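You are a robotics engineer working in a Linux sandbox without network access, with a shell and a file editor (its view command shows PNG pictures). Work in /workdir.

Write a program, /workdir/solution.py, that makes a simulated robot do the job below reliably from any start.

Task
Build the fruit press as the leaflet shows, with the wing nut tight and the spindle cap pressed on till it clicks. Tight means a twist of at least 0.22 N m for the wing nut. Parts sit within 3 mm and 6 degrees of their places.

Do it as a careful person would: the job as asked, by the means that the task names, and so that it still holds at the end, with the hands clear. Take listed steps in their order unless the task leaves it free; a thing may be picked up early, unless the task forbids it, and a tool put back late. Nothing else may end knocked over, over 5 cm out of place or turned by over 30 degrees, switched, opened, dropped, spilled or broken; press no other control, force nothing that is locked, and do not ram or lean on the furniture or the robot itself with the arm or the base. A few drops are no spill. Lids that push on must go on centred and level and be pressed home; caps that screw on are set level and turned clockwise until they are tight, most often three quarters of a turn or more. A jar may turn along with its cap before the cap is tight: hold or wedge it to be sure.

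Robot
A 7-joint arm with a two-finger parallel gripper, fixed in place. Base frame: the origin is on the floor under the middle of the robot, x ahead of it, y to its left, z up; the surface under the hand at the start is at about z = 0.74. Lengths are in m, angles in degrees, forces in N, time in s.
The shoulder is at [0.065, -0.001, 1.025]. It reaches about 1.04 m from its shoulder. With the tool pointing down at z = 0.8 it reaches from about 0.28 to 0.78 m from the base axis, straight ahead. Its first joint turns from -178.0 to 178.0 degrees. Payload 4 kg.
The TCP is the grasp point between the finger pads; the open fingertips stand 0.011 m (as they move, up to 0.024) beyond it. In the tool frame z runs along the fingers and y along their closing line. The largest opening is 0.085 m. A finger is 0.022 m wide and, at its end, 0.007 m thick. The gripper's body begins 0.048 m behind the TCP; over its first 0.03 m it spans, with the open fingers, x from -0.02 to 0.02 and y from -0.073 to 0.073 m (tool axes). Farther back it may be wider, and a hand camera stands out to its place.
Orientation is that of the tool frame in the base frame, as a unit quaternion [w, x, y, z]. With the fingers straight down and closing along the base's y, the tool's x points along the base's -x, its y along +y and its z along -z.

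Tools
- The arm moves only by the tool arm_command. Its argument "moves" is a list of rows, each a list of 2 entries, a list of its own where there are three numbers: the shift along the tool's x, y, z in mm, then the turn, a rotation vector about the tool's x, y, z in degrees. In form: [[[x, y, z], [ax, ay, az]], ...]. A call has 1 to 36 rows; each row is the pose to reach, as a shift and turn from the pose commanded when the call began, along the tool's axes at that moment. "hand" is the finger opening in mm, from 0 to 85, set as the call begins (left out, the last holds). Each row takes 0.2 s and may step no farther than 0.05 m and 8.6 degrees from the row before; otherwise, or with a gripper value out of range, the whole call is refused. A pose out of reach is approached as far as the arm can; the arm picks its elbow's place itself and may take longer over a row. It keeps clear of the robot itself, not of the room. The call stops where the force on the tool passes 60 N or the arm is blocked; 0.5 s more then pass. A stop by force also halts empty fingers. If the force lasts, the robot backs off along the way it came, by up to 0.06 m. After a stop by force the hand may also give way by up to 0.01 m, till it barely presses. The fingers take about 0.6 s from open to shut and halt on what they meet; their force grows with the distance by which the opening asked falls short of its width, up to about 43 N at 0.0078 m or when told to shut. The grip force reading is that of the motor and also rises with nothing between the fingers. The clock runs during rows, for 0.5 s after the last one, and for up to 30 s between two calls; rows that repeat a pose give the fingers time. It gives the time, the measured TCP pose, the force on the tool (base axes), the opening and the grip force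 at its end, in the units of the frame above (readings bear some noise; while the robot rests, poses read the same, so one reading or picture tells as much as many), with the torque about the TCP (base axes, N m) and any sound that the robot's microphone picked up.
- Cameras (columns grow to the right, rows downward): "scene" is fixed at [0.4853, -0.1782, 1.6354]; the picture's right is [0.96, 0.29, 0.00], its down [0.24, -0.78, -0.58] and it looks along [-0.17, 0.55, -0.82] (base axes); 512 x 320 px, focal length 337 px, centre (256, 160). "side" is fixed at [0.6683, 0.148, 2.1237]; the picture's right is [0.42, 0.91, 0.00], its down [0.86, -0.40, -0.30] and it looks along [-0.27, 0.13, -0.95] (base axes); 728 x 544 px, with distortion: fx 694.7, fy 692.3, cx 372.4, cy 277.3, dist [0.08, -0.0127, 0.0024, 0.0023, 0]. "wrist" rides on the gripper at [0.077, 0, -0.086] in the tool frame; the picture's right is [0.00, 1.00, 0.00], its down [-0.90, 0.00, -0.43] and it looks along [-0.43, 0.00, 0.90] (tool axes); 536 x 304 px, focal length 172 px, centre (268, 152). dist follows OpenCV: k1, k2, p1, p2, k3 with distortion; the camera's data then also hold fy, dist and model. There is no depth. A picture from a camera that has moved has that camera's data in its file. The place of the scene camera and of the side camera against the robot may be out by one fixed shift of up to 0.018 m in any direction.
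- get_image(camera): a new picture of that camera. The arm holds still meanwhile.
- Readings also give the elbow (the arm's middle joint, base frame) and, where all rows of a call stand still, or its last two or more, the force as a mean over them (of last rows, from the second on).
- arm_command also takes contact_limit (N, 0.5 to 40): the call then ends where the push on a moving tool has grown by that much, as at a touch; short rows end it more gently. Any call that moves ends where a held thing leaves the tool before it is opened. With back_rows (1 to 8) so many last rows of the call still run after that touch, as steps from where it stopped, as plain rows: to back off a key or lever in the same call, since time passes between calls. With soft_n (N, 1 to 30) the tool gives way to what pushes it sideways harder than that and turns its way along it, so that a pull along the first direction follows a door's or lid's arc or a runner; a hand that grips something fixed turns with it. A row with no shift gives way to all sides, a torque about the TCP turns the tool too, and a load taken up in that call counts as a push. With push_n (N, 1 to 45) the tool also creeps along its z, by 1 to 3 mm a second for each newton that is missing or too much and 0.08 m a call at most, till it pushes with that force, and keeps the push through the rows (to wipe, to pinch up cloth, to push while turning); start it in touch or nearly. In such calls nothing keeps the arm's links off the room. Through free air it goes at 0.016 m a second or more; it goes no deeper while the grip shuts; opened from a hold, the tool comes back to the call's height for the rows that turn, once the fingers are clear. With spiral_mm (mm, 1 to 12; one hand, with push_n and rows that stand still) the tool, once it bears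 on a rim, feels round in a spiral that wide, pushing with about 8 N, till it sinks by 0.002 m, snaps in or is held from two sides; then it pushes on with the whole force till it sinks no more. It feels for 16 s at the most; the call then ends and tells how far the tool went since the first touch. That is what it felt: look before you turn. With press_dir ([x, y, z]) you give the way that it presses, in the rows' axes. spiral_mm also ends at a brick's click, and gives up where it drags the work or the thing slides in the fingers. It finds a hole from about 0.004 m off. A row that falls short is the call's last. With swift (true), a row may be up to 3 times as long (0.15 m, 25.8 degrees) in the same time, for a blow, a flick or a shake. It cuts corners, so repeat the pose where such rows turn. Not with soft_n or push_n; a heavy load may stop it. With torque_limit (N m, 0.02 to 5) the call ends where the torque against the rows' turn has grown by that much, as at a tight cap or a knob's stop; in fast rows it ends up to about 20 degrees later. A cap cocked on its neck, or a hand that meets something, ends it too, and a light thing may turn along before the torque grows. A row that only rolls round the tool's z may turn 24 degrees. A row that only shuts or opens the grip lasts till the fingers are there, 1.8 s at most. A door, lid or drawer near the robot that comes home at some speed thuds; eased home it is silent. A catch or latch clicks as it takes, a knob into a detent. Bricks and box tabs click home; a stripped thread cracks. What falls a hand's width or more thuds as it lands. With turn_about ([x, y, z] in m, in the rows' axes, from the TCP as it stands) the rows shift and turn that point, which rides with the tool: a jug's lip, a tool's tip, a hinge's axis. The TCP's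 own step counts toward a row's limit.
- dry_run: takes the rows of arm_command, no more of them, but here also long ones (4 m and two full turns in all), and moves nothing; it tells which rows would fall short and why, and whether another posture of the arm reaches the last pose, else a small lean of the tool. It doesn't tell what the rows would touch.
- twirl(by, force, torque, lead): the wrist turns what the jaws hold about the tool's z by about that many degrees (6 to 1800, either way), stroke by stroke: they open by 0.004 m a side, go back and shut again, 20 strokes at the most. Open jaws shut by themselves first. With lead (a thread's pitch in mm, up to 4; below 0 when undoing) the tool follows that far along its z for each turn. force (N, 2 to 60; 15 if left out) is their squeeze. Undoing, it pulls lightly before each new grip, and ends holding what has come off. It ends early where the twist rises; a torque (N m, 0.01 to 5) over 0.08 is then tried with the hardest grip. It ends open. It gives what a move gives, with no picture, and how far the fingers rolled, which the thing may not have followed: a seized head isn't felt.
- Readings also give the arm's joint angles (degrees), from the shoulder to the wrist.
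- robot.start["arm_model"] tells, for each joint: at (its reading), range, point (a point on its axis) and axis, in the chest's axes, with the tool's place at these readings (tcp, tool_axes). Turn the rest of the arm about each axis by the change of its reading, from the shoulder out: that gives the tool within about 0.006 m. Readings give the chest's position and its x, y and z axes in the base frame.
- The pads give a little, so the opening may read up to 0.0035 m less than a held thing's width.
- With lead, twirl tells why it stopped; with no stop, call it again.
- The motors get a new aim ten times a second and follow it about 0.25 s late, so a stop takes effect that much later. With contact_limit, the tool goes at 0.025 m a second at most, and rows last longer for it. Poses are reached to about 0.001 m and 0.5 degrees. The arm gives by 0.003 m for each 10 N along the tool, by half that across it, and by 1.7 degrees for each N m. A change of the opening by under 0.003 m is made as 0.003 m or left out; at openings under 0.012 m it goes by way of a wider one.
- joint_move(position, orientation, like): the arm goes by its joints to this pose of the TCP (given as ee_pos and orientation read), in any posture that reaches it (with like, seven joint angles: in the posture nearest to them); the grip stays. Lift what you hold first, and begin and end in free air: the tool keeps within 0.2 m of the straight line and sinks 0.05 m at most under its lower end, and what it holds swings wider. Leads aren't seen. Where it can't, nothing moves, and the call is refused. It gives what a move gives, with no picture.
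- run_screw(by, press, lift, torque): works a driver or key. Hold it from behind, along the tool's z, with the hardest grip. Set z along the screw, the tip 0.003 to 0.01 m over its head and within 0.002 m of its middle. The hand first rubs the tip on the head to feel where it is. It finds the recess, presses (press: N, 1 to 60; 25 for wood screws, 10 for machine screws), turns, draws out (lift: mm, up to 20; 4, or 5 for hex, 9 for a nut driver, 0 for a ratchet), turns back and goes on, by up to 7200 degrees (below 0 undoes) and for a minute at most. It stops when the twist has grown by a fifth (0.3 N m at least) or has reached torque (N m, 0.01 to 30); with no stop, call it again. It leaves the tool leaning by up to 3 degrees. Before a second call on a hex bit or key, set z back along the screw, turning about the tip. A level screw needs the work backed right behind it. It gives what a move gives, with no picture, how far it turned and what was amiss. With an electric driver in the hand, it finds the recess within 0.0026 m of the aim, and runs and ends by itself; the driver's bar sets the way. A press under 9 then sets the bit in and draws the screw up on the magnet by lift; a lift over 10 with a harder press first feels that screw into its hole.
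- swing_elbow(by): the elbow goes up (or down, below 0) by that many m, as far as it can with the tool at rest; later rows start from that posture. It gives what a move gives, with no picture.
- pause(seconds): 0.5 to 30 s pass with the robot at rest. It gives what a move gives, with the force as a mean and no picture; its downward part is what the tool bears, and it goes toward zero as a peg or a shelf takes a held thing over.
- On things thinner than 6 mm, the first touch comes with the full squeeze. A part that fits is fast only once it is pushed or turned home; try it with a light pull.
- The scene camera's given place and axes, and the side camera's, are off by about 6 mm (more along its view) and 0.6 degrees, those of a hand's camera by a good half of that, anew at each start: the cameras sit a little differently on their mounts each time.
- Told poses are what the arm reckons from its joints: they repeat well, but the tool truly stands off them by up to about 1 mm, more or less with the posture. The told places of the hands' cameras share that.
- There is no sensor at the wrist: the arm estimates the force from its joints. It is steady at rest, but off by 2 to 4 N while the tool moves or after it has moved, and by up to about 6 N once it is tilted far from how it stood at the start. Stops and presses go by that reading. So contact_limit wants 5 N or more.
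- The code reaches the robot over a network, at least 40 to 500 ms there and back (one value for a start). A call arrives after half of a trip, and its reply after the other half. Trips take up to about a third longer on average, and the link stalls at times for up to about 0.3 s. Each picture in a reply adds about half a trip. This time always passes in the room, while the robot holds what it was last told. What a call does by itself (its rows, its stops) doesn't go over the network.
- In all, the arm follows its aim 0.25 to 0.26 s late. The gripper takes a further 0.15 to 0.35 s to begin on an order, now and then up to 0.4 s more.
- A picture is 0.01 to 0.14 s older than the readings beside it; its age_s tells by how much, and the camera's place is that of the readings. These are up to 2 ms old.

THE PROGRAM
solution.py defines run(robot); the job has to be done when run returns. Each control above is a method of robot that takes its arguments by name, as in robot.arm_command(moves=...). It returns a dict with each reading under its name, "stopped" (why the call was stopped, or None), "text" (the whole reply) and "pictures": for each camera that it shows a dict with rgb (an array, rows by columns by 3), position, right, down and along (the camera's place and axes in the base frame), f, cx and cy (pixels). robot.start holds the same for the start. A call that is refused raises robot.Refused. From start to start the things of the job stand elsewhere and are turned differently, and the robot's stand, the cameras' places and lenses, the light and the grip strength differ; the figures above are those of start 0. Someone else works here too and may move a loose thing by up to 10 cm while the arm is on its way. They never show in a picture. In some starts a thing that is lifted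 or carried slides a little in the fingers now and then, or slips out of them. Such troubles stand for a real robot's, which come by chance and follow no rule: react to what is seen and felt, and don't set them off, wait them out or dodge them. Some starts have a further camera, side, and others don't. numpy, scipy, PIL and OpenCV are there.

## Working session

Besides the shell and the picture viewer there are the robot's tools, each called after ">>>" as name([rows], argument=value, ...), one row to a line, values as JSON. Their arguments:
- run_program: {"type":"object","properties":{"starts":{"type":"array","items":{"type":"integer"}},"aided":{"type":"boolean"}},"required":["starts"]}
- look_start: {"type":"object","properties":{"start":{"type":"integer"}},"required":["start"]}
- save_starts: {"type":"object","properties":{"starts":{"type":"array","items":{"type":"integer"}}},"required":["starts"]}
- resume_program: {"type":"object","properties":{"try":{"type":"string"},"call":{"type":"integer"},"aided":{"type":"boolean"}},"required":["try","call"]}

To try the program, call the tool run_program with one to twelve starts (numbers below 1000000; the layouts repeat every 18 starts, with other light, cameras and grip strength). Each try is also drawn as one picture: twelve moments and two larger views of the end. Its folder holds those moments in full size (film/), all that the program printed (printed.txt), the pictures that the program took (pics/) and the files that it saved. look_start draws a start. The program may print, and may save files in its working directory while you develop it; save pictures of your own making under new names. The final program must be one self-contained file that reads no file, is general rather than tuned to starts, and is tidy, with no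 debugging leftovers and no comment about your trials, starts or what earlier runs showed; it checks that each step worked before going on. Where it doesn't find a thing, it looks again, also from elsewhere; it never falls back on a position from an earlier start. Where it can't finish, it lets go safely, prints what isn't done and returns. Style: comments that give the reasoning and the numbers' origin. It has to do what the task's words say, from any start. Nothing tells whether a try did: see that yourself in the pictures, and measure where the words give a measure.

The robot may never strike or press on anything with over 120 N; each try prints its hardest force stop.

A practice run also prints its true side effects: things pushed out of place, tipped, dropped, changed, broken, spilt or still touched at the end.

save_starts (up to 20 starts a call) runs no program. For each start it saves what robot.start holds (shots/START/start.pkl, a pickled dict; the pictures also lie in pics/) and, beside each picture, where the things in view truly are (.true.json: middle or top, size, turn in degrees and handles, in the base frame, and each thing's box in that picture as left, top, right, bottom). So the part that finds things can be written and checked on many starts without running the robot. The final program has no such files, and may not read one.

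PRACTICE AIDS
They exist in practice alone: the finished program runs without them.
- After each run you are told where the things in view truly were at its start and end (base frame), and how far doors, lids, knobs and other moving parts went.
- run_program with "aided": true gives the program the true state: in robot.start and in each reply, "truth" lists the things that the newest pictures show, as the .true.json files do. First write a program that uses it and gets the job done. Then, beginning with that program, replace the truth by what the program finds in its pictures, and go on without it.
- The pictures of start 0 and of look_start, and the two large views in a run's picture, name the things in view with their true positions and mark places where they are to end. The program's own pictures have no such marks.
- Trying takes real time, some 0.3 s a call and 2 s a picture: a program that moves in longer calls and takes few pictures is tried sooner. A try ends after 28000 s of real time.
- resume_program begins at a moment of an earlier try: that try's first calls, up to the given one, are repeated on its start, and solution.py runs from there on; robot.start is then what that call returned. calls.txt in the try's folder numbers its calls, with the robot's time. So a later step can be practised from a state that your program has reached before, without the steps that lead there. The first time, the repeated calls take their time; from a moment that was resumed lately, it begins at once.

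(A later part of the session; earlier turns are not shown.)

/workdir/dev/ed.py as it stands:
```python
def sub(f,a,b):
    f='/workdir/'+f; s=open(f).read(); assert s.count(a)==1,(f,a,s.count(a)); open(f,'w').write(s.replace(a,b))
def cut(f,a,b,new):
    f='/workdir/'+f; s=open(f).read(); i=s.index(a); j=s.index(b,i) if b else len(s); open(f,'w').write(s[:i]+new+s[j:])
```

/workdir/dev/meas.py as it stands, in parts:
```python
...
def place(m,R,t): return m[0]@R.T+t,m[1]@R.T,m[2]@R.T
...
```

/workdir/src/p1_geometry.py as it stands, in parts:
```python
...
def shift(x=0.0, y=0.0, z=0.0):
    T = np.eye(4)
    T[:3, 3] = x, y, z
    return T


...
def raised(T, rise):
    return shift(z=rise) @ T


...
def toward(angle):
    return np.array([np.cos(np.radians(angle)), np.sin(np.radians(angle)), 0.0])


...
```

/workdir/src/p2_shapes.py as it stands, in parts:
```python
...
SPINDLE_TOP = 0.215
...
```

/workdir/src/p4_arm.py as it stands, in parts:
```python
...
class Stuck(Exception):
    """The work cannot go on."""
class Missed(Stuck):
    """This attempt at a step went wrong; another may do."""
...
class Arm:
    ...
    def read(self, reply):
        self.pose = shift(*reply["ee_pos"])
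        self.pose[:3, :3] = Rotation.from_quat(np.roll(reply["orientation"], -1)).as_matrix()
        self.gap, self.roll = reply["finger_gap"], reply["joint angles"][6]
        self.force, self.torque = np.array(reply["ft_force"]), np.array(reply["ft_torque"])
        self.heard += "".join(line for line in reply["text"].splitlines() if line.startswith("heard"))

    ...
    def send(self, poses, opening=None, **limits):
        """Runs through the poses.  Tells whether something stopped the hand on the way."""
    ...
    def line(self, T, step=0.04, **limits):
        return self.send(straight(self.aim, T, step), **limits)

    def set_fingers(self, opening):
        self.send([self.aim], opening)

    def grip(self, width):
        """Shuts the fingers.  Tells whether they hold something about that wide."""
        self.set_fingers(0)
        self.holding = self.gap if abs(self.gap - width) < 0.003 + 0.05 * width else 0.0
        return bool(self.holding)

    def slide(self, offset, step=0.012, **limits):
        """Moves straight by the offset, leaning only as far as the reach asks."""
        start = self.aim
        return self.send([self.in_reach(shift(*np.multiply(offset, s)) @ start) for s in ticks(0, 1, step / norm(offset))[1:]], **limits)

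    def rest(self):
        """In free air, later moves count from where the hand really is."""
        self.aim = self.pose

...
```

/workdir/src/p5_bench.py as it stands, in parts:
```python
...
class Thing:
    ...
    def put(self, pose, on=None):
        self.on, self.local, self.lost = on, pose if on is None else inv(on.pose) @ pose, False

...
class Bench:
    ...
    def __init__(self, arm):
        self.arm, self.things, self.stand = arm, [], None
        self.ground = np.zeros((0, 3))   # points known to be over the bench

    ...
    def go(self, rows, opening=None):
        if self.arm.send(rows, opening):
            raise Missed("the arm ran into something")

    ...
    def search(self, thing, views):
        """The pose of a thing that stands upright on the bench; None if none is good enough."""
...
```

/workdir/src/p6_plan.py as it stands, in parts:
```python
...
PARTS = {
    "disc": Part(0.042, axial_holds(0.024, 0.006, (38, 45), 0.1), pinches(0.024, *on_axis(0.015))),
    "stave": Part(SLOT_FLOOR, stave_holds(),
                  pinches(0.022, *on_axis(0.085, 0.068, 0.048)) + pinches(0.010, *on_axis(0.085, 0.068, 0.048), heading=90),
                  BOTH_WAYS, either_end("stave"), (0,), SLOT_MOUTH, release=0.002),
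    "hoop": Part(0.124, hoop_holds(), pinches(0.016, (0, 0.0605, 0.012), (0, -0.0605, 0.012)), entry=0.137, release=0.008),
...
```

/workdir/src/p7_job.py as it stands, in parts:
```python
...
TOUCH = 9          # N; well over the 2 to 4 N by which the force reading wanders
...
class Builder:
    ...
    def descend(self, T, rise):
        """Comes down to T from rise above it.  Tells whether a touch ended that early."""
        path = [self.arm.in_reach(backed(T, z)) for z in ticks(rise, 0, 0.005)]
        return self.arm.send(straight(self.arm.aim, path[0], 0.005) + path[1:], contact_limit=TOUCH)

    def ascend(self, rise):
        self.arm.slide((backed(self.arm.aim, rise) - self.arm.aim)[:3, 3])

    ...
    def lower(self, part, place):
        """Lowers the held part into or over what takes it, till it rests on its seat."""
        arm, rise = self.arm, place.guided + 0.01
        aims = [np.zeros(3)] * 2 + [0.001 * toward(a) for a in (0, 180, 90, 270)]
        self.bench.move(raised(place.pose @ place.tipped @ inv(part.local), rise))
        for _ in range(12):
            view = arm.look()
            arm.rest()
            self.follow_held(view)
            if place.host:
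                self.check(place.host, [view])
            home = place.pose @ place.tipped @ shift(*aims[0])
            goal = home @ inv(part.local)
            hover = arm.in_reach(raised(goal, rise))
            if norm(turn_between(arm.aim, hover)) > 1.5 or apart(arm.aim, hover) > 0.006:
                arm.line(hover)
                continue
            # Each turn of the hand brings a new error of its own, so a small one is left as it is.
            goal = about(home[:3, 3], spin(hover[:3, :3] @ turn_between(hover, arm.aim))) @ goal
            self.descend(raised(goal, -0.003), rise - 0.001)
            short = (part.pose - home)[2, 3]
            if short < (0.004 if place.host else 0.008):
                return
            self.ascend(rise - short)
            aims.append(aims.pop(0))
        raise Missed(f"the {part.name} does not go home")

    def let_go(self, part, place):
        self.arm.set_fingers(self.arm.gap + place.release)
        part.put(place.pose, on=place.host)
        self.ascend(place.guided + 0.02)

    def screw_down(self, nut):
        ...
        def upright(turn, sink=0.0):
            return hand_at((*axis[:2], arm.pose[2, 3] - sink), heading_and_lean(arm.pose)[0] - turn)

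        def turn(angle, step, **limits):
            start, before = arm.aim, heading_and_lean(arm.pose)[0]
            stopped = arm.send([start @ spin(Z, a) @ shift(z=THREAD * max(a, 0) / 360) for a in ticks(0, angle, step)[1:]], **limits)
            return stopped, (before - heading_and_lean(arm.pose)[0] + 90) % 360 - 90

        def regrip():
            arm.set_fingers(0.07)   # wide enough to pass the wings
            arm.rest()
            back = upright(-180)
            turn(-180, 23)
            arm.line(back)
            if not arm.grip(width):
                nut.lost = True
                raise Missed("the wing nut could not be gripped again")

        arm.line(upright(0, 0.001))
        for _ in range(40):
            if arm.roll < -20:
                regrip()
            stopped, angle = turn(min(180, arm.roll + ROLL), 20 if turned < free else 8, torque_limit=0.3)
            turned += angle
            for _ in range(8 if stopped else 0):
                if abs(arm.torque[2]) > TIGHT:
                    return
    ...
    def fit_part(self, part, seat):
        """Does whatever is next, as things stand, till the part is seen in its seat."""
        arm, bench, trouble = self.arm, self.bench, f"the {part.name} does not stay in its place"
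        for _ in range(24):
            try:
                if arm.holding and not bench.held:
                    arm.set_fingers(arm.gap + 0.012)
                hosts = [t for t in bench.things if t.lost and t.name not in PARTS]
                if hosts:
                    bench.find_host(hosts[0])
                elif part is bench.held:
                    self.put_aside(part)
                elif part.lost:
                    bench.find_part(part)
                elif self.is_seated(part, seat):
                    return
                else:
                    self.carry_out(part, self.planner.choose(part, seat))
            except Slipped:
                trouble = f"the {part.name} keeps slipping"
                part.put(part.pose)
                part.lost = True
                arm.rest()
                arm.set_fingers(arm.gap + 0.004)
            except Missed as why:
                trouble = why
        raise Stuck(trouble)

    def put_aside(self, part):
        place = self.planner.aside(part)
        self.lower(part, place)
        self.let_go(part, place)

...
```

```bash
cd /workdir; grep -l "left the tool" runs/02*/log.txt runs/01*/log.txt 2>/dev/null | while read f; do echo $f $(grep -c "left the tool" $f); done; for k in 1 2 3 4 5 6 7 9 10 11 12 13; do echo -n "$k: "; grep " held " runs/023_start$k/log.txt | python3 -c "
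import sys,re
out=[]
for l in sys.stdin:
    m=re.search(r'held (\w+) ([\d.]+) \(\[(.*?)\], \[(.*?)\]\)',l); d=eval(m[3]); r=eval(m[4])
    if abs(d[2])>1.8 or abs(r[1])>2 or float(m[2])<0.35: out.append('%s %s z%.1f r%.1f'%(m[1][:3],m[2],d[2],r[1]))
print(out)"; done; for k in 1 2 3 4 5 6 7 9 10 11 12 13; do echo -n "$k:"; python3 - <<EOF
import re
L=open('/workdir/runs/023_start$k/log.txt').read().split('PLAN ')[1:]
print(' '.join('%s%d'%(b[:2],len(re.findall(' held ',b))) for b in L), '|', ' '.join(m for b in L for m in re.findall(r'lowered \w+ short (\S+)',b)))
EOF
done
```

```text
runs/021_start10/log.txt 1
runs/021_start3/log.txt 1
runs/022_start0/log.txt 2
runs/022_start8/log.txt 1
runs/011_start0/log.txt 1
runs/016_start0/log.txt 1
runs/018_start0/log.txt 1
runs/019_start0/log.txt 1
runs/019_start2/log.txt 1
runs/019_start5/log.txt 2
1: ['sta 0.76 z-1.5 r3.6', 'sta 0.78 z2.2 r1.1']
2: []
3: ['hoo 0.52 z-7.1 r-4.9']
4: ['hoo 0.51 z-5.7 r3.7']
5: ['sta 0.83 z-9.1 r3.6', 'sta 0.78 z-0.3 r-2.2']
6: []
7: []
9: ['hoo 0.63 z-3.1 r-2.7']
10: ['hoo 0.65 z-3.9 r-3.7', 'pla 0.68 z-1.9 r-4.4']
11: []
12: []
13: ['sta 0.61 z0.8 r-2.1', 'sta 0.73 z-3.8 r5.8', 'hoo 0.44 z-9.6 r-7.6']
1:di1 st1 st1 st4 st1 st1 st1 st1 st1 st1 st8 st1 st1 ho1 pl1 bl1 co1 nu1 ca1 | -0.4 -1.1 -0.3 -0.6 0.4 -0.1 -0.7 0.1 -0.3 -1.1 1.5 0.8 0.6 0.5 0.0 -0.6 -0.7 1.0 -1.1
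2:di1 st2 st2 st7 st1 st1 st1 st1 st1 st1 st1 st1 st1 ho1 pl0 pl1 bl1 co1 nu1 ca1 | -0.2 -0.2 -0.3 -1.4 -0.2 0.0 -0.9 0.4 -0.5 -2.2 0.2 0.2 -0.2 0.5 0.3 -1.0 -1.3 0.9 -1.9
3:di1 st1 st1 st2 st1 st1 st1 st1 st1 st1 st2 st2 st2 ho2 pl1 bl2 co1 nu1 nu0 | 0.0 -0.5 0.9 0.6 -0.2 -0.2 0.3 -0.6 0.1 0.0 -1.4 -0.9 -0.9 -2.3 0.0 -0.6 -0.3 1.2
4:di1 st1 st1 st1 st1 st1 st1 st1 st1 st1 st3 st1 st1 ho2 pl1 bl1 co0 co0 co1 nu1 ca1 | -0.5 0.6 0.5 0.9 0.2 0.6 0.2 -0.1 -0.9 -0.2 0.1 -0.6 -0.3 -1.8 0.1 -0.4 -0.5 1.1 -0.6
5:di1 st1 st1 st2 st1 st4 st1 st1 st1 st4 st2 st1 st1 ho1 pl1 bl1 co1 nu1 ca1 | -0.5 0.5 0.2 -0.3 -0.0 -0.8 -0.4 -0.3 -0.0 3.3 -0.3 0.6 0.4 1.5 0.3 -0.9 0.6 0.9 -0.6
6:di0 di1 st1 st1 st1 st1 st1 st1 st1 st1 st1 st1 st1 st2 ho1 pl1 bl1 co1 nu1 nu0 nu0 ca13 ca1 | -0.1 -0.3 -0.1 0.3 -0.5 -0.7 0.1 -0.5 -0.2 0.5 0.5 0.7 0.2 0.2 0.1 -0.6 0.2 1.4 -0.5 -1.8
7:di1 st1 st1 st1 st1 st1 st1 st1 st1 st3 st1 st1 st1 ho1 pl1 bl1 co1 nu1 ca1 | -0.5 -0.6 -0.1 -0.9 0.4 0.1 -0.2 -0.8 -0.3 -0.9 -0.0 0.4 -0.3 0.8 0.1 -1.3 -1.1 0.7 -0.7
9:di1 st1 st1 st1 st1 st1 st1 st1 st1 st1 st1 st1 st1 ho2 pl1 bl1 co1 nu1 ca1 | -0.3 0.3 -0.5 -0.0 -0.2 0.7 1.5 -0.3 0.2 0.7 -0.5 -0.2 -0.4 -2.0 -0.3 -0.6 -0.0 0.9 0.3
10:di1 st1 st1 st1 st1 st1 st1 st2 st1 st1 st1 st1 st2 ho2 pl2 bl1 co2 nu1 nu1 ca10 | -0.4 0.7 -0.0 0.4 0.0 0.2 -0.1 -0.9 0.2 -0.2 0.0 -0.3 3.7 -2.3 0.2 -1.4 0.3 -0.2 0.9 -1.5
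11:di1 st1 st1 st1 st1 st1 st1 st1 st1 st2 st1 st1 st1 ho1 pl1 bl1 co1 nu1 ca1 | -0.3 -0.2 -0.7 -0.7 0.9 -0.1 -0.2 -1.1 0.3 -0.0 0.0 -0.5 -0.1 1.0 -0.3 -1.0 -0.5 1.0 -1.5
12:di1 st1 st3 st3 st1 st1 st1 st1 st1 st1 st2 st1 st1 ho1 pl1 bl1 co1 nu1 | -0.1 -0.1 -0.8 -0.7 -0.2 0.2 0.5 0.9 0.6 0.2 0.4 0.2 -0.4 0.8 0.2 -1.5 -0.2 1.0
13:di1 st1 st1 st1 st1 st1 st1 st1 st6 st1 st1 st1 st1 ho2 pl1 bl1 co1 nu1 nu1 ca2 | -0.1 0.2 -0.5 0.9 2.4 -0.4 0.6 0.0 1.2 0.7 0.6 2.0 0.8 -1.6 0.1 -0.8 -0.2 0.3 1.4 -1.7
```

```bash
cd /workdir; cat > dev/blk.py <<'EOF'
import sys,re
L=open('/workdir/runs/%s/log.txt'%sys.argv[1]).read().split('\n'); k=int(sys.argv[2]); pat=sys.argv[3] if len(sys.argv)>3 else '.'
idx=[i for i,l in enumerate(L) if ' PLAN ' in l]+[len(L)]
for l in L[idx[k]:idx[k+1]]:
    if re.search(pat,l):
        l=re.sub(r' d0\.\d+ j6.*j3 -?\d+','',l); l=l.replace("{'contact_limit': 9}",'CL').replace(' None ',' ').replace(', ',' ')
        print(re.sub(r' +',' ',l)[:int(sys.argv[4]) if len(sys.argv)>4 else 190])
EOF
python3 dev/blk.py 023_start2 3 "PLAN|held|contact|follow st"; python3 dev/blk.py 023_start1 10 "PLAN|held|contact"
```

```text
 59 141.7 PLAN stave cost 2.5 pitch 0 w 22 slant 0 [0.655 0.327 0.794] -> stand [0.501 0.541 0.782] tilt 0 0.3s
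 61 145.6 follow stave True share 0.82 ([0.1 0.1 0.0] [0.0 0.0 0.0]) [0.6549 0.3272 0.7935] ([0.655 0.327 0.793] -46.0 0 [0.746 0.841])
 62 148.2 send 8 CL [0.6614 0.3337 0.8518] err [0.0 0.3 0.8] 0.2 F [-2.3 -1.9 2.6] Tz 0.04 gap 0.036 
 66 154.8 held stave 0.78 ([-0.8 0.1 -0.0] [-0.0 0.5 -0.0]) [0.5018 0.5416 0.8545] 1.0 ([0.502 0.542 0.855] -76.0 1 [0.807 0.903])
 66 154.8 follow stand True share 0.74 ([-0.2 0.1 -0.0] [0.0 0.0 -0.2]) [0.4448 0.5272 0.8478] ([0.435 0.518 0.847] -46.0 0 [0.74 0.955])
 67 157.6 send 6 CL [0.5095 0.5425 0.8929] err [-0.3 0.2 7.5] 0.2 F [-0.3 -2.9 2.9] Tz 0.08 gap 0.022 ['stopped in row 6: the force on the tool changed by as much a']
 69 158.6 held stave 0.78 ([-0.5 -0.3 0.8] [-0.1 0.1 -0.0]) [0.5001 0.5405 0.8539] 0.3 ([0.501 0.541 0.854] -76.0 0 [0.807 0.902])
 69 158.6 follow stand True share 0.75 ([0.1 0.1 0.0] [0.0 0.0 -0.0]) [0.4449 0.5272 0.8478] ([0.435 0.518 0.847] -46.0 0 [0.74 0.955])
 70 160.7 send 6 CL [0.512 0.5438 0.9019] err [0.6 0.2 17.4] 0.7 F [-1.9 -2.6 1.2] Tz -0.02 gap 0.022 ['stopped in row 5: the force on the tool changed by as much a']
 72 161.8 held stave 0.75 ([-0.9 0.3 -0.7] [0.1 0.6 -0.0]) [0.5024 0.5412 0.8533] 0.7 ([0.503 0.542 0.853] -76.0 0 [0.806 0.901])
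 72 161.8 follow stand True share 0.76 ([-0.2 -0.3 -0.0] [0.0 0.0 -0.0]) [0.4446 0.5271 0.8478] ([0.435 0.518 0.847] -46.0 0 [0.74 0.955])
 73 164.1 send 6 CL [0.5119 0.5441 0.9019] err [-0.6 1.0 16.6] 0.3 F [-1.1 -2.2 0.1] Tz 0.03 gap 0.022 ['stopped in row 6: the force on the tool changed by as much a']
 75 165.0 held stave 0.81 ([-0.0 -0.4 -0.5] [-0.2 -0.0 0.0]) [0.5024 0.5419 0.8524] 0.6 ([0.503 0.542 0.853] -76.0 1 [0.806 0.901])
 75 165.0 follow stand True share 0.74 ([-0.0 0.2 0.0] [-0.0 -0.0 0.1]) [0.4447 0.5272 0.8478] ([0.435 0.518 0.847] -46.0 0 [0.74 0.955])
 76 167.7 send 6 CL [0.5094 0.5421 0.8931] err [0.1 0.1 7.2] 0.0 F [-0.6 -1.7 4.1] Tz 0.05 gap 0.022 ['stopped in row 6: the force on the tool changed by as much a']
 78 168.7 held stave 0.82 ([-0.4 0.3 0.4] [0.1 0.1 -0.0]) [0.5003 0.5396 0.8531] 0.6 ([0.501 0.54 0.854] -76.0 1 [0.806 0.901])
 78 168.7 follow stand True share 0.72 ([-0.1 -0.3 -0.0] [0.0 0.0 -0.2]) [0.4444 0.527 0.8478] ([0.435 0.518 0.847] -46.0 0 [0.74 0.955])
 79 171.0 send 6 CL [0.51 0.5428 0.8998] err [-0.4 -0.0 14.3] 0.2 F [-1.0 -1.6 3.3] Tz 0.03 gap 0.022 ['stopped in row 6: the force on the tool changed by as much a']
 81 172.0 held stave 0.74 ([-1.0 -0.4 -0.3] [-0.1 0.6 0.0]) [0.5002 0.5404 0.8538] 0.8 ([0.501 0.541 0.854] -76.0 1 [0.807 0.902])
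 81 172.0 follow stand True share 0.75 ([0.0 0.1 0.0] [-0.0 -0.0 0.1]) [0.4445 0.527 0.8478] ([0.435 0.518 0.847] -46.0 0 [0.74 0.955])
 82 174.2 send 6 CL [0.5111 0.5416 0.9003] err [-0.3 0.4 14.4] 0.2 F [-1.1 -0.1 1.4] Tz 0.07 gap 0.022 ['stopped in row 6: the force on the tool changed by as much a']
 84 175.2 held stave 0.81 ([-0.5 0.2 -0.4] [0.1 0.3 -0.0]) [0.5016 0.5398 0.8532] 1.0 ([0.503 0.54 0.855] -76.0 1 [0.807 0.902])
 84 175.2 follow stand True share 0.75 ([0.0 0.1 0.0] [-0.0 -0.0 0.1]) [0.4446 0.5271 0.8478] ([0.435 0.518 0.847] -46.0 0 [0.74 0.955])
 85 177.5 send 6 CL [0.5118 0.5418 0.8878] err [-0.0 -0.5 1.5] 0.2 F [-1.3 -1.1 6.2] Tz 0.09 gap 0.022 
 88 180.2 follow stand True share 0.73 ([0.1 -0.1 -0.0] [-0.0 -0.0 0.1]) [0.4446 0.5269 0.8478] ([0.435 0.518 0.847] -46.0 0 [0.74 0.955])
 88 180.2 follow stave True share 0.93 ([-0.0 0.1 0.0] [0.0 -0.0 0.0]) [0.5009 0.5409 0.8297] ([0.501 0.541 0.83] -76.0 0 [0.782 0.877])
148 338.8 PLAN stave cost 3.1 pitch -5 w 22 slant 5 [0.207 0.678 0.794] -> stand [0.377 0.639 0.782] tilt 0 0.3s
151 345.9 send 8 CL [0.2126 0.6839 0.8512] err [-0.0 0.3 0.3] 0.3 F [-1.0 -3.1 -0.6] Tz 0.09 gap 0.0361 
155 353.1 held stave 0.71 ([2.8 0.5 0.1] [0.1 -1.9 -0.0]) [0.3758 0.6412 0.8534] 2.2 ([0.376 0.64 0.853] 29.0 0 [0.805 0.901])
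157 355.0 held stave 0.55 ([2.9 0.0 0.3] [-0.1 -1.9 0.0]) [0.3768 0.6411 0.8533] 2.9 ([0.378 0.639 0.854] 29.0 1 [0.806 0.901])
159 356.6 held stave 0.76 ([-5.4 -0.4 -1.5] [-0.2 3.6 0.0]) [0.3792 0.6395 0.8532] 3.4 ([0.38 0.639 0.853] 29.0 3 [0.805 0.901])
161 358.5 held stave 0.74 ([-0.2 -0.2 1.2] [-0.1 -0.1 -0.0]) [0.3771 0.6397 0.8542] 1.1 ([0.377 0.64 0.854] 29.0 0 [0.806 0.902])
162 361.1 send 6 CL [0.3731 0.6464 0.899] err [0.5 -0.4 14.5] 0.7 F [-0.3 -2.4 -1.0] Tz 0.06 gap 0.022 ['stopped in row 5: the force on the tool changed by as much a']
164 362.2 held stave 0.76 ([-0.1 0.2 0.0] [0.0 0.1 -0.0]) [0.377 0.6401 0.8546] 0.4 ([0.377 0.64 0.854] 29.0 0 [0.806 0.901])
165 365.0 send 7 CL [0.3737 0.6471 0.9006] err [0.1 -0.6 16.2] 0.9 F [-1.3 -2.0 -1.2] Tz 0.02 gap 0.022 ['stopped in row 7: the force on the tool changed by as much a']
167 366.2 held stave 0.72 ([-0.5 0.4 0.0] [0.0 0.3 -0.0]) [0.3776 0.6403 0.8537] 0.9 ([0.378 0.641 0.854] 29.0 0 [0.806 0.901])
168 368.7 send 6 CL [0.3721 0.6489 0.9006] err [-0.0 0.5 16.1] 0.2 F [0.7 -3.6 -1.6] Tz -0.06 gap 0.022 ['stopped in row 6: the force on the tool changed by as much a']
170 369.8 held stave 0.71 ([1.3 0.0 -0.2] [-0.0 -0.8 0.0]) [0.3756 0.6423 0.8535] 1.1 ([0.376 0.642 0.854] 29.0 1 [0.807 0.902])
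171 372.8 send 7 CL [0.3739 0.6467 0.8998] err [-0.8 0.7 15.1] 0.7 F [-1.6 -1.5 -1.8] Tz 0.15 gap 0.022 ['stopped in row 7: the force on the tool changed by as much a']
173 374.0 held stave 0.78 ([-1.4 -0.3 2.2] [-0.0 1.1 0.0]) [0.3779 0.6386 0.8553] 0.6 ([0.378 0.638 0.854] 29.0 1 [0.806 0.901])
174 376.8 send 7 CL [0.3722 0.6463 0.8871] err [0.5 0.2 4.5] 0.5 F [-0.3 -3.3 2.8] Tz 0.17 gap 0.022 
```

```bash
cd /workdir; python3 dev/blk.py 023_start10 19 "PLAN|held|contact|follow st" 150 | sed 's/\[.stopped.*//' | head -34
```

```text
323 625.7 PLAN cap cost 1.1 pitch 0 w 21 slant 0 [0.612 0.296 0.75 ] -> stand [0.429 0.438 0.946] tilt 0 1.0s
326 633.3 send 10 CL [0.6117 0.2963 0.7667] err [-0.2 0.0 0.1] 0.3 F [-0.1 -0.8 0.9] Tz 0.21 gap 0.0451 
330 639.8 held cap 0.74 ([0.0 0.1 -0.5] [-0.0 0.2 0.0]) [0.4289 0.4388 0.9744] 0.3 
330 639.8 follow stand True share 0.54 ([-0.2 -0.1 -0.0] [-0.0 0.0 -0.6]) [0.429 0.4382 0.8474] ([0.419 0.43 0.847] -56.0 0 [0.74 0.955])
331 642.1 send 5 CL [0.4292 0.4383 0.9797] err [0.6 -0.3 9.6] 0.5 F [-1.2 -3.7 -0.7] Tz 0.07 gap 0.0207 
333 642.9 held cap 0.76 ([0.3 0.1 0.3] [0.0 0.1 0.0]) [0.4293 0.4386 0.9749] 0.4 
333 642.9 follow stand True share 0.53 ([-0.1 0.2 0.0] [-0.0 0.0 -0.6]) [0.429 0.4384 0.8474] ([0.419 0.43 0.847] -56.0 0 [0.74 0.955])
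334 645.0 send 5 CL [0.4291 0.4384 0.9798] err [0.7 -0.2 10.0] 0.2 F [-2.1 -3.5 0.7] Tz 0.05 gap 0.0207 
336 645.8 held cap 0.75 ([0.1 -0.1 -0.2] [0.0 -0.1 -0.0]) [0.4289 0.4382 0.9747] 0.3 
336 645.8 follow stand True share 0.54 ([-0.1 -0.1 -0.0] [-0.0 0.0 -0.2]) [0.4289 0.4384 0.8474] ([0.419 0.43 0.847] -56.0 0 [0.74 0.955])
338 647.1 held cap 0.79 ([0.1 0.2 0.2] [0.0 0.0 0.0]) [0.4301 0.4377 0.9745] 0.3 
338 647.1 follow stand True share 0.5 ([-0.1 0.0 0.0] [-0.0 0.0 -0.2]) [0.4289 0.4385 0.8474] ([0.419 0.43 0.847] -56.0 0 [0.74 0.955])
339 649.2 send 5 CL [0.4294 0.4387 0.98] err [0.5 0.3 10.1] 0.0 F [-0.4 -2.8 1.9] Tz 0.08 gap 0.0207 
341 650.0 held cap 0.8 ([-0.1 -0.4 -0.3] [0.1 0.1 -0.0]) [0.4298 0.4383 0.9749] 0.4 
341 650.0 follow stand True share 0.55 ([-0.0 -0.2 -0.0] [-0.0 0.0 -0.1]) [0.4287 0.4384 0.8474] ([0.419 0.43 0.847] -56.0 0 [0.74 0.955])
342 652.1 send 5 CL [0.4275 0.4394 0.981] err [0.3 0.0 10.9] 0.3 F [-1.9 -1.9 1.8] Tz 0.06 gap 0.0207 
344 652.8 held cap 0.71 ([-0.1 -0.0 -0.2] [-0.0 0.4 -0.0]) [0.4282 0.4386 0.9739] 0.6 
344 652.8 follow stand True share 0.53 ([-0.2 0.0 0.0] [-0.0 0.0 -0.2]) [0.4286 0.4385 0.8474] ([0.419 0.43 0.847] -56.0 0 [0.74 0.955])
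345 655.0 send 5 CL [0.4284 0.4404 0.9811] err [-0.0 0.4 10.7] 0.1 F [1.4 -1.6 3.6] Tz 0.13 gap 0.0207 
347 655.7 held cap 0.7 ([0.2 0.2 -0.0] [-0.0 -0.2 0.0]) [0.4293 0.4394 0.9745] 0.4 
347 655.7 follow stand True share 0.52 ([0.2 0.2 0.0] [-0.0 0.0 -0.2]) [0.4289 0.4385 0.8474] ([0.419 0.43 0.847] -56.0 0 [0.74 0.955])
348 657.9 send 5 CL [0.4289 0.438 0.9798] err [1.4 -0.1 9.4] 0.1 F [-1.9 -1.7 1.3] Tz 0.01 gap 0.0207 
350 658.9 held cap 0.75 ([0.1 -0.3 0.0] [0.0 -0.1 -0.0]) [0.4281 0.4378 0.975 ] 0.5 
350 658.9 follow stand True share 0.52 ([0.2 0.0 -0.0] [-0.0 0.0 -0.1]) [0.429 0.4383 0.8474] ([0.419 0.43 0.847] -56.0 0 [0.74 0.955])
351 661.1 send 5 CL [0.429 0.4384 0.9801] err [0.8 -0.8 9.7] 0.2 F [-0.9 -2.7 2.3] Tz 0.14 gap 0.0207 
353 661.9 held cap 0.77 ([0.1 0.2 -0.1] [-0.0 -0.1 0.0]) [0.4296 0.4384 0.9748] 0.3 
353 661.9 follow stand True share 0.52 ([-0.1 0.0 0.0] [0.0 -0.0 0.0]) [0.429 0.4384 0.8474] ([0.419 0.43 0.847] -56.0 0 [0.74 0.955])
354 664.1 send 5 CL [0.4291 0.4383 0.9797] err [1.2 -0.8 9.2] 0.1 F [-0.3 -4.3 0.4] Tz 0.14 gap 0.0207 
356 665.1 held cap 0.74 ([0.0 0.2 -0.2] [-0.0 0.0 0.0]) [0.4295 0.4384 0.9751] 0.3 
356 665.1 follow stand True share 0.53 ([0.0 0.0 0.0] [-0.0 0.0 -0.0]) [0.429 0.4384 0.8474] ([0.419 0.43 0.847] -56.0 0 [0.74 0.955])
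357 667.5 send 5 CL [0.4291 0.4377 0.9722] err [0.3 -0.8 1.5] 0.2 F [-0.4 -0.8 2.9] Tz 0.16 gap 0.0207 
367 677.4 follow stand True share 0.53 ([-0.0 0.0 0.0] [0.0 -0.0 0.0]) [0.429 0.4384 0.8474] ([0.419 0.43 0.847] -56.0 0 [0.74 0.955])
```

```bash
cd /workdir/dev; python3 - <<'EOF'
from ed import *
f='src/p7_job.py'
cut(f,'''        def regrip():''','''        arm.line(upright(0, 0.001))''','''        def regrip():
            arm.set_fingers(0.07)   # wide enough to pass the wings
            back = upright(-180)
            turn(-180, 23)
            arm.rest()   # only now has the arm sprung back from where the nut drew it
            arm.line(back)
            if not arm.grip(width):
                nut.lost = True
                raise Missed("the wing nut could not be gripped again")

''')
sub(f,'''            self.descend(raised(goal, -0.003), rise - 0.001)
            short = (part.pose - home)[2, 3]
            if short < (0.004 if place.host else 0.008):
                return
            self.ascend(rise - short)
''','''            self.descend(raised(goal, -0.003), rise - 0.001)
            if tries and place.host and PARTS[part.name].entry == SPINDLE_TOP and abs(short() - place.guided) < 0.004:
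                # It stands on the spindle's end again, so the hand feels round for the bore.
                arm.send([arm.aim] * 2, push_n=8, spiral_mm=3, press_dir=(-arm.aim[2, :3]).tolist())
                arm.rest()
            if 0.004 < short() < place.guided - 0.003:   # it has entered, but rubs
                arm.slide(-(short() + 0.003) * Z, 0.005, contact_limit=1.5 * TOUCH)
            if short() < (0.004 if place.host else 0.008):
                return
            self.ascend(rise - short())
            tries += 1
''')
sub(f,'''            aims.append(aims.pop(0))
''','')
sub(f,'''        arm, rise = self.arm, place.guided + 0.01
        aims = [np.zeros(3)] * 2 + [0.001 * toward(a) for a in (0, 180, 90, 270)]
''','''        arm, rise, tries = self.arm, place.guided + 0.01, 0
        aims = [np.zeros(3)] * 2 + [0.001 * toward(a) for a in (0, 180, 90, 270)]

        def short():
            return (part.pose - place.pose @ place.tipped)[2, 3]

''')
sub(f,'shift(*aims[0])','shift(*aims[tries % 6])')
sub(f,'for _ in range(12):\n            view','for _ in range(16):\n            view')
sub(f,'''                if arm.holding and not bench.held:
                    arm.set_fingers(arm.gap + 0.012)
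''','')
cut(f,'''            except Slipped:''','''        raise Stuck(trouble)''','''            except Missed as why:
                trouble = why
                if isinstance(why, Slipped):
                    part.put(part.pose)
                    part.lost = True
                if not bench.held:
                    arm.set_fingers(arm.gap + 0.006)
''')
f='src/p5_bench.py'
sub(f,'''            raise Missed("the arm ran into something")''','''            self.knocks += 1
            raise (Missed if self.knocks < 3 else Stuck)("the arm ran into something")''')
sub(f,'self.arm, self.things, self.stand = arm, [], None','self.arm, self.things, self.stand, self.knocks = arm, [], None, 0')
EOF
cd ..; ./mk.sh dev/hook.py; grep -n "PLAN nut" runs/023_start{3,12,10}/log.txt | cut -c1-80; sed -n '233,237p' runs/023_start12/calls.txt | cut -c1-150
```

```text
1953 solution.py
runs/023_start3/log.txt:353:237 480.4 PLAN nut cost 1.1 pitch 0 w 24 slant 0 [0.
runs/023_start3/log.txt:429:312 657.3 PLAN nut cost 1.5 pitch 0 w 24 slant 0 [0.
runs/023_start12/log.txt:350:235 449.8 PLAN nut cost 1.1 pitch 0 w 24 slant 0 [0
runs/023_start10/log.txt:347:232 445.9 PLAN nut cost 2.0 pitch 20 w 7 slant 20 [
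runs/023_start10/log.txt:359:242 468.0 PLAN nut cost 1.1 pitch 0 w 24 slant 0 [0
233 448.4 s arm_command
234 449.8 s arm_command
235 449.9 s get_image
236 453.9 s arm_command
237 453.9 s get_image
```

```bash
cd /workdir; ls; wc -l src/* solution.py; cat mk.sh; ls dev; ls runs 2>/dev/null | tail -30
```

```text
dev
mk.sh
pics
runs
shots
solution.py
src
start0
v
   248 src/p1_geometry.py
   114 src/p2_shapes.py
   471 src/p3_vision.py
   161 src/p4_arm.py
   328 src/p5_bench.py
   257 src/p6_plan.py
   264 src/p7_job.py
  1953 solution.py
  3796 total
#!/bin/bash
# mk.sh [extra files...]: builds solution.py from the sources
cd /workdir; cat src/p[0-9]*.py "$@" > solution.py; python3 -c "import ast;ast.parse(open('solution.py').read())" && wc -l solution.py
base.py
blk.py
cal.pkl
cal0.npy
e1.py
e10.py
e11.py
e12.py
e13.py
e14.py
e15.py
e16.py
e2.py
e3.py
e4.py
e5.py
e6.py
e7.py
e8.py
e9.py
ed.py
hand.py
hook.py
lg.sh
lib.py
m1.py
m1b.py
m2.py
m3.py
m4.py
m5.py
meas.py
ov.py
p.py
src_019
t1.py
t10.py
t11.py
t12.py
t13.py
t14.py
t15.py
t16.py
t17.py
t18.py
t19.py
t2.py
t20.py
t21.py
t22.py
t23.py
t3.py
t4.py
t5.py
t6.py
t7.py
t8.py
t9.py
v1.py
v2.py
019_start0
019_start2
019_start5
019_start7
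020_start0
020_start18
020_start2
020_start20
021_start1
021_start10
021_start12
021_start3
021_start4
021_start6
021_start8
021_start9
022_start0
022_start8
023_start1
023_start10
023_start11
023_start12
023_start13
023_start2
023_start3
023_start4
023_start5
023_start6
023_start7
023_start9
```

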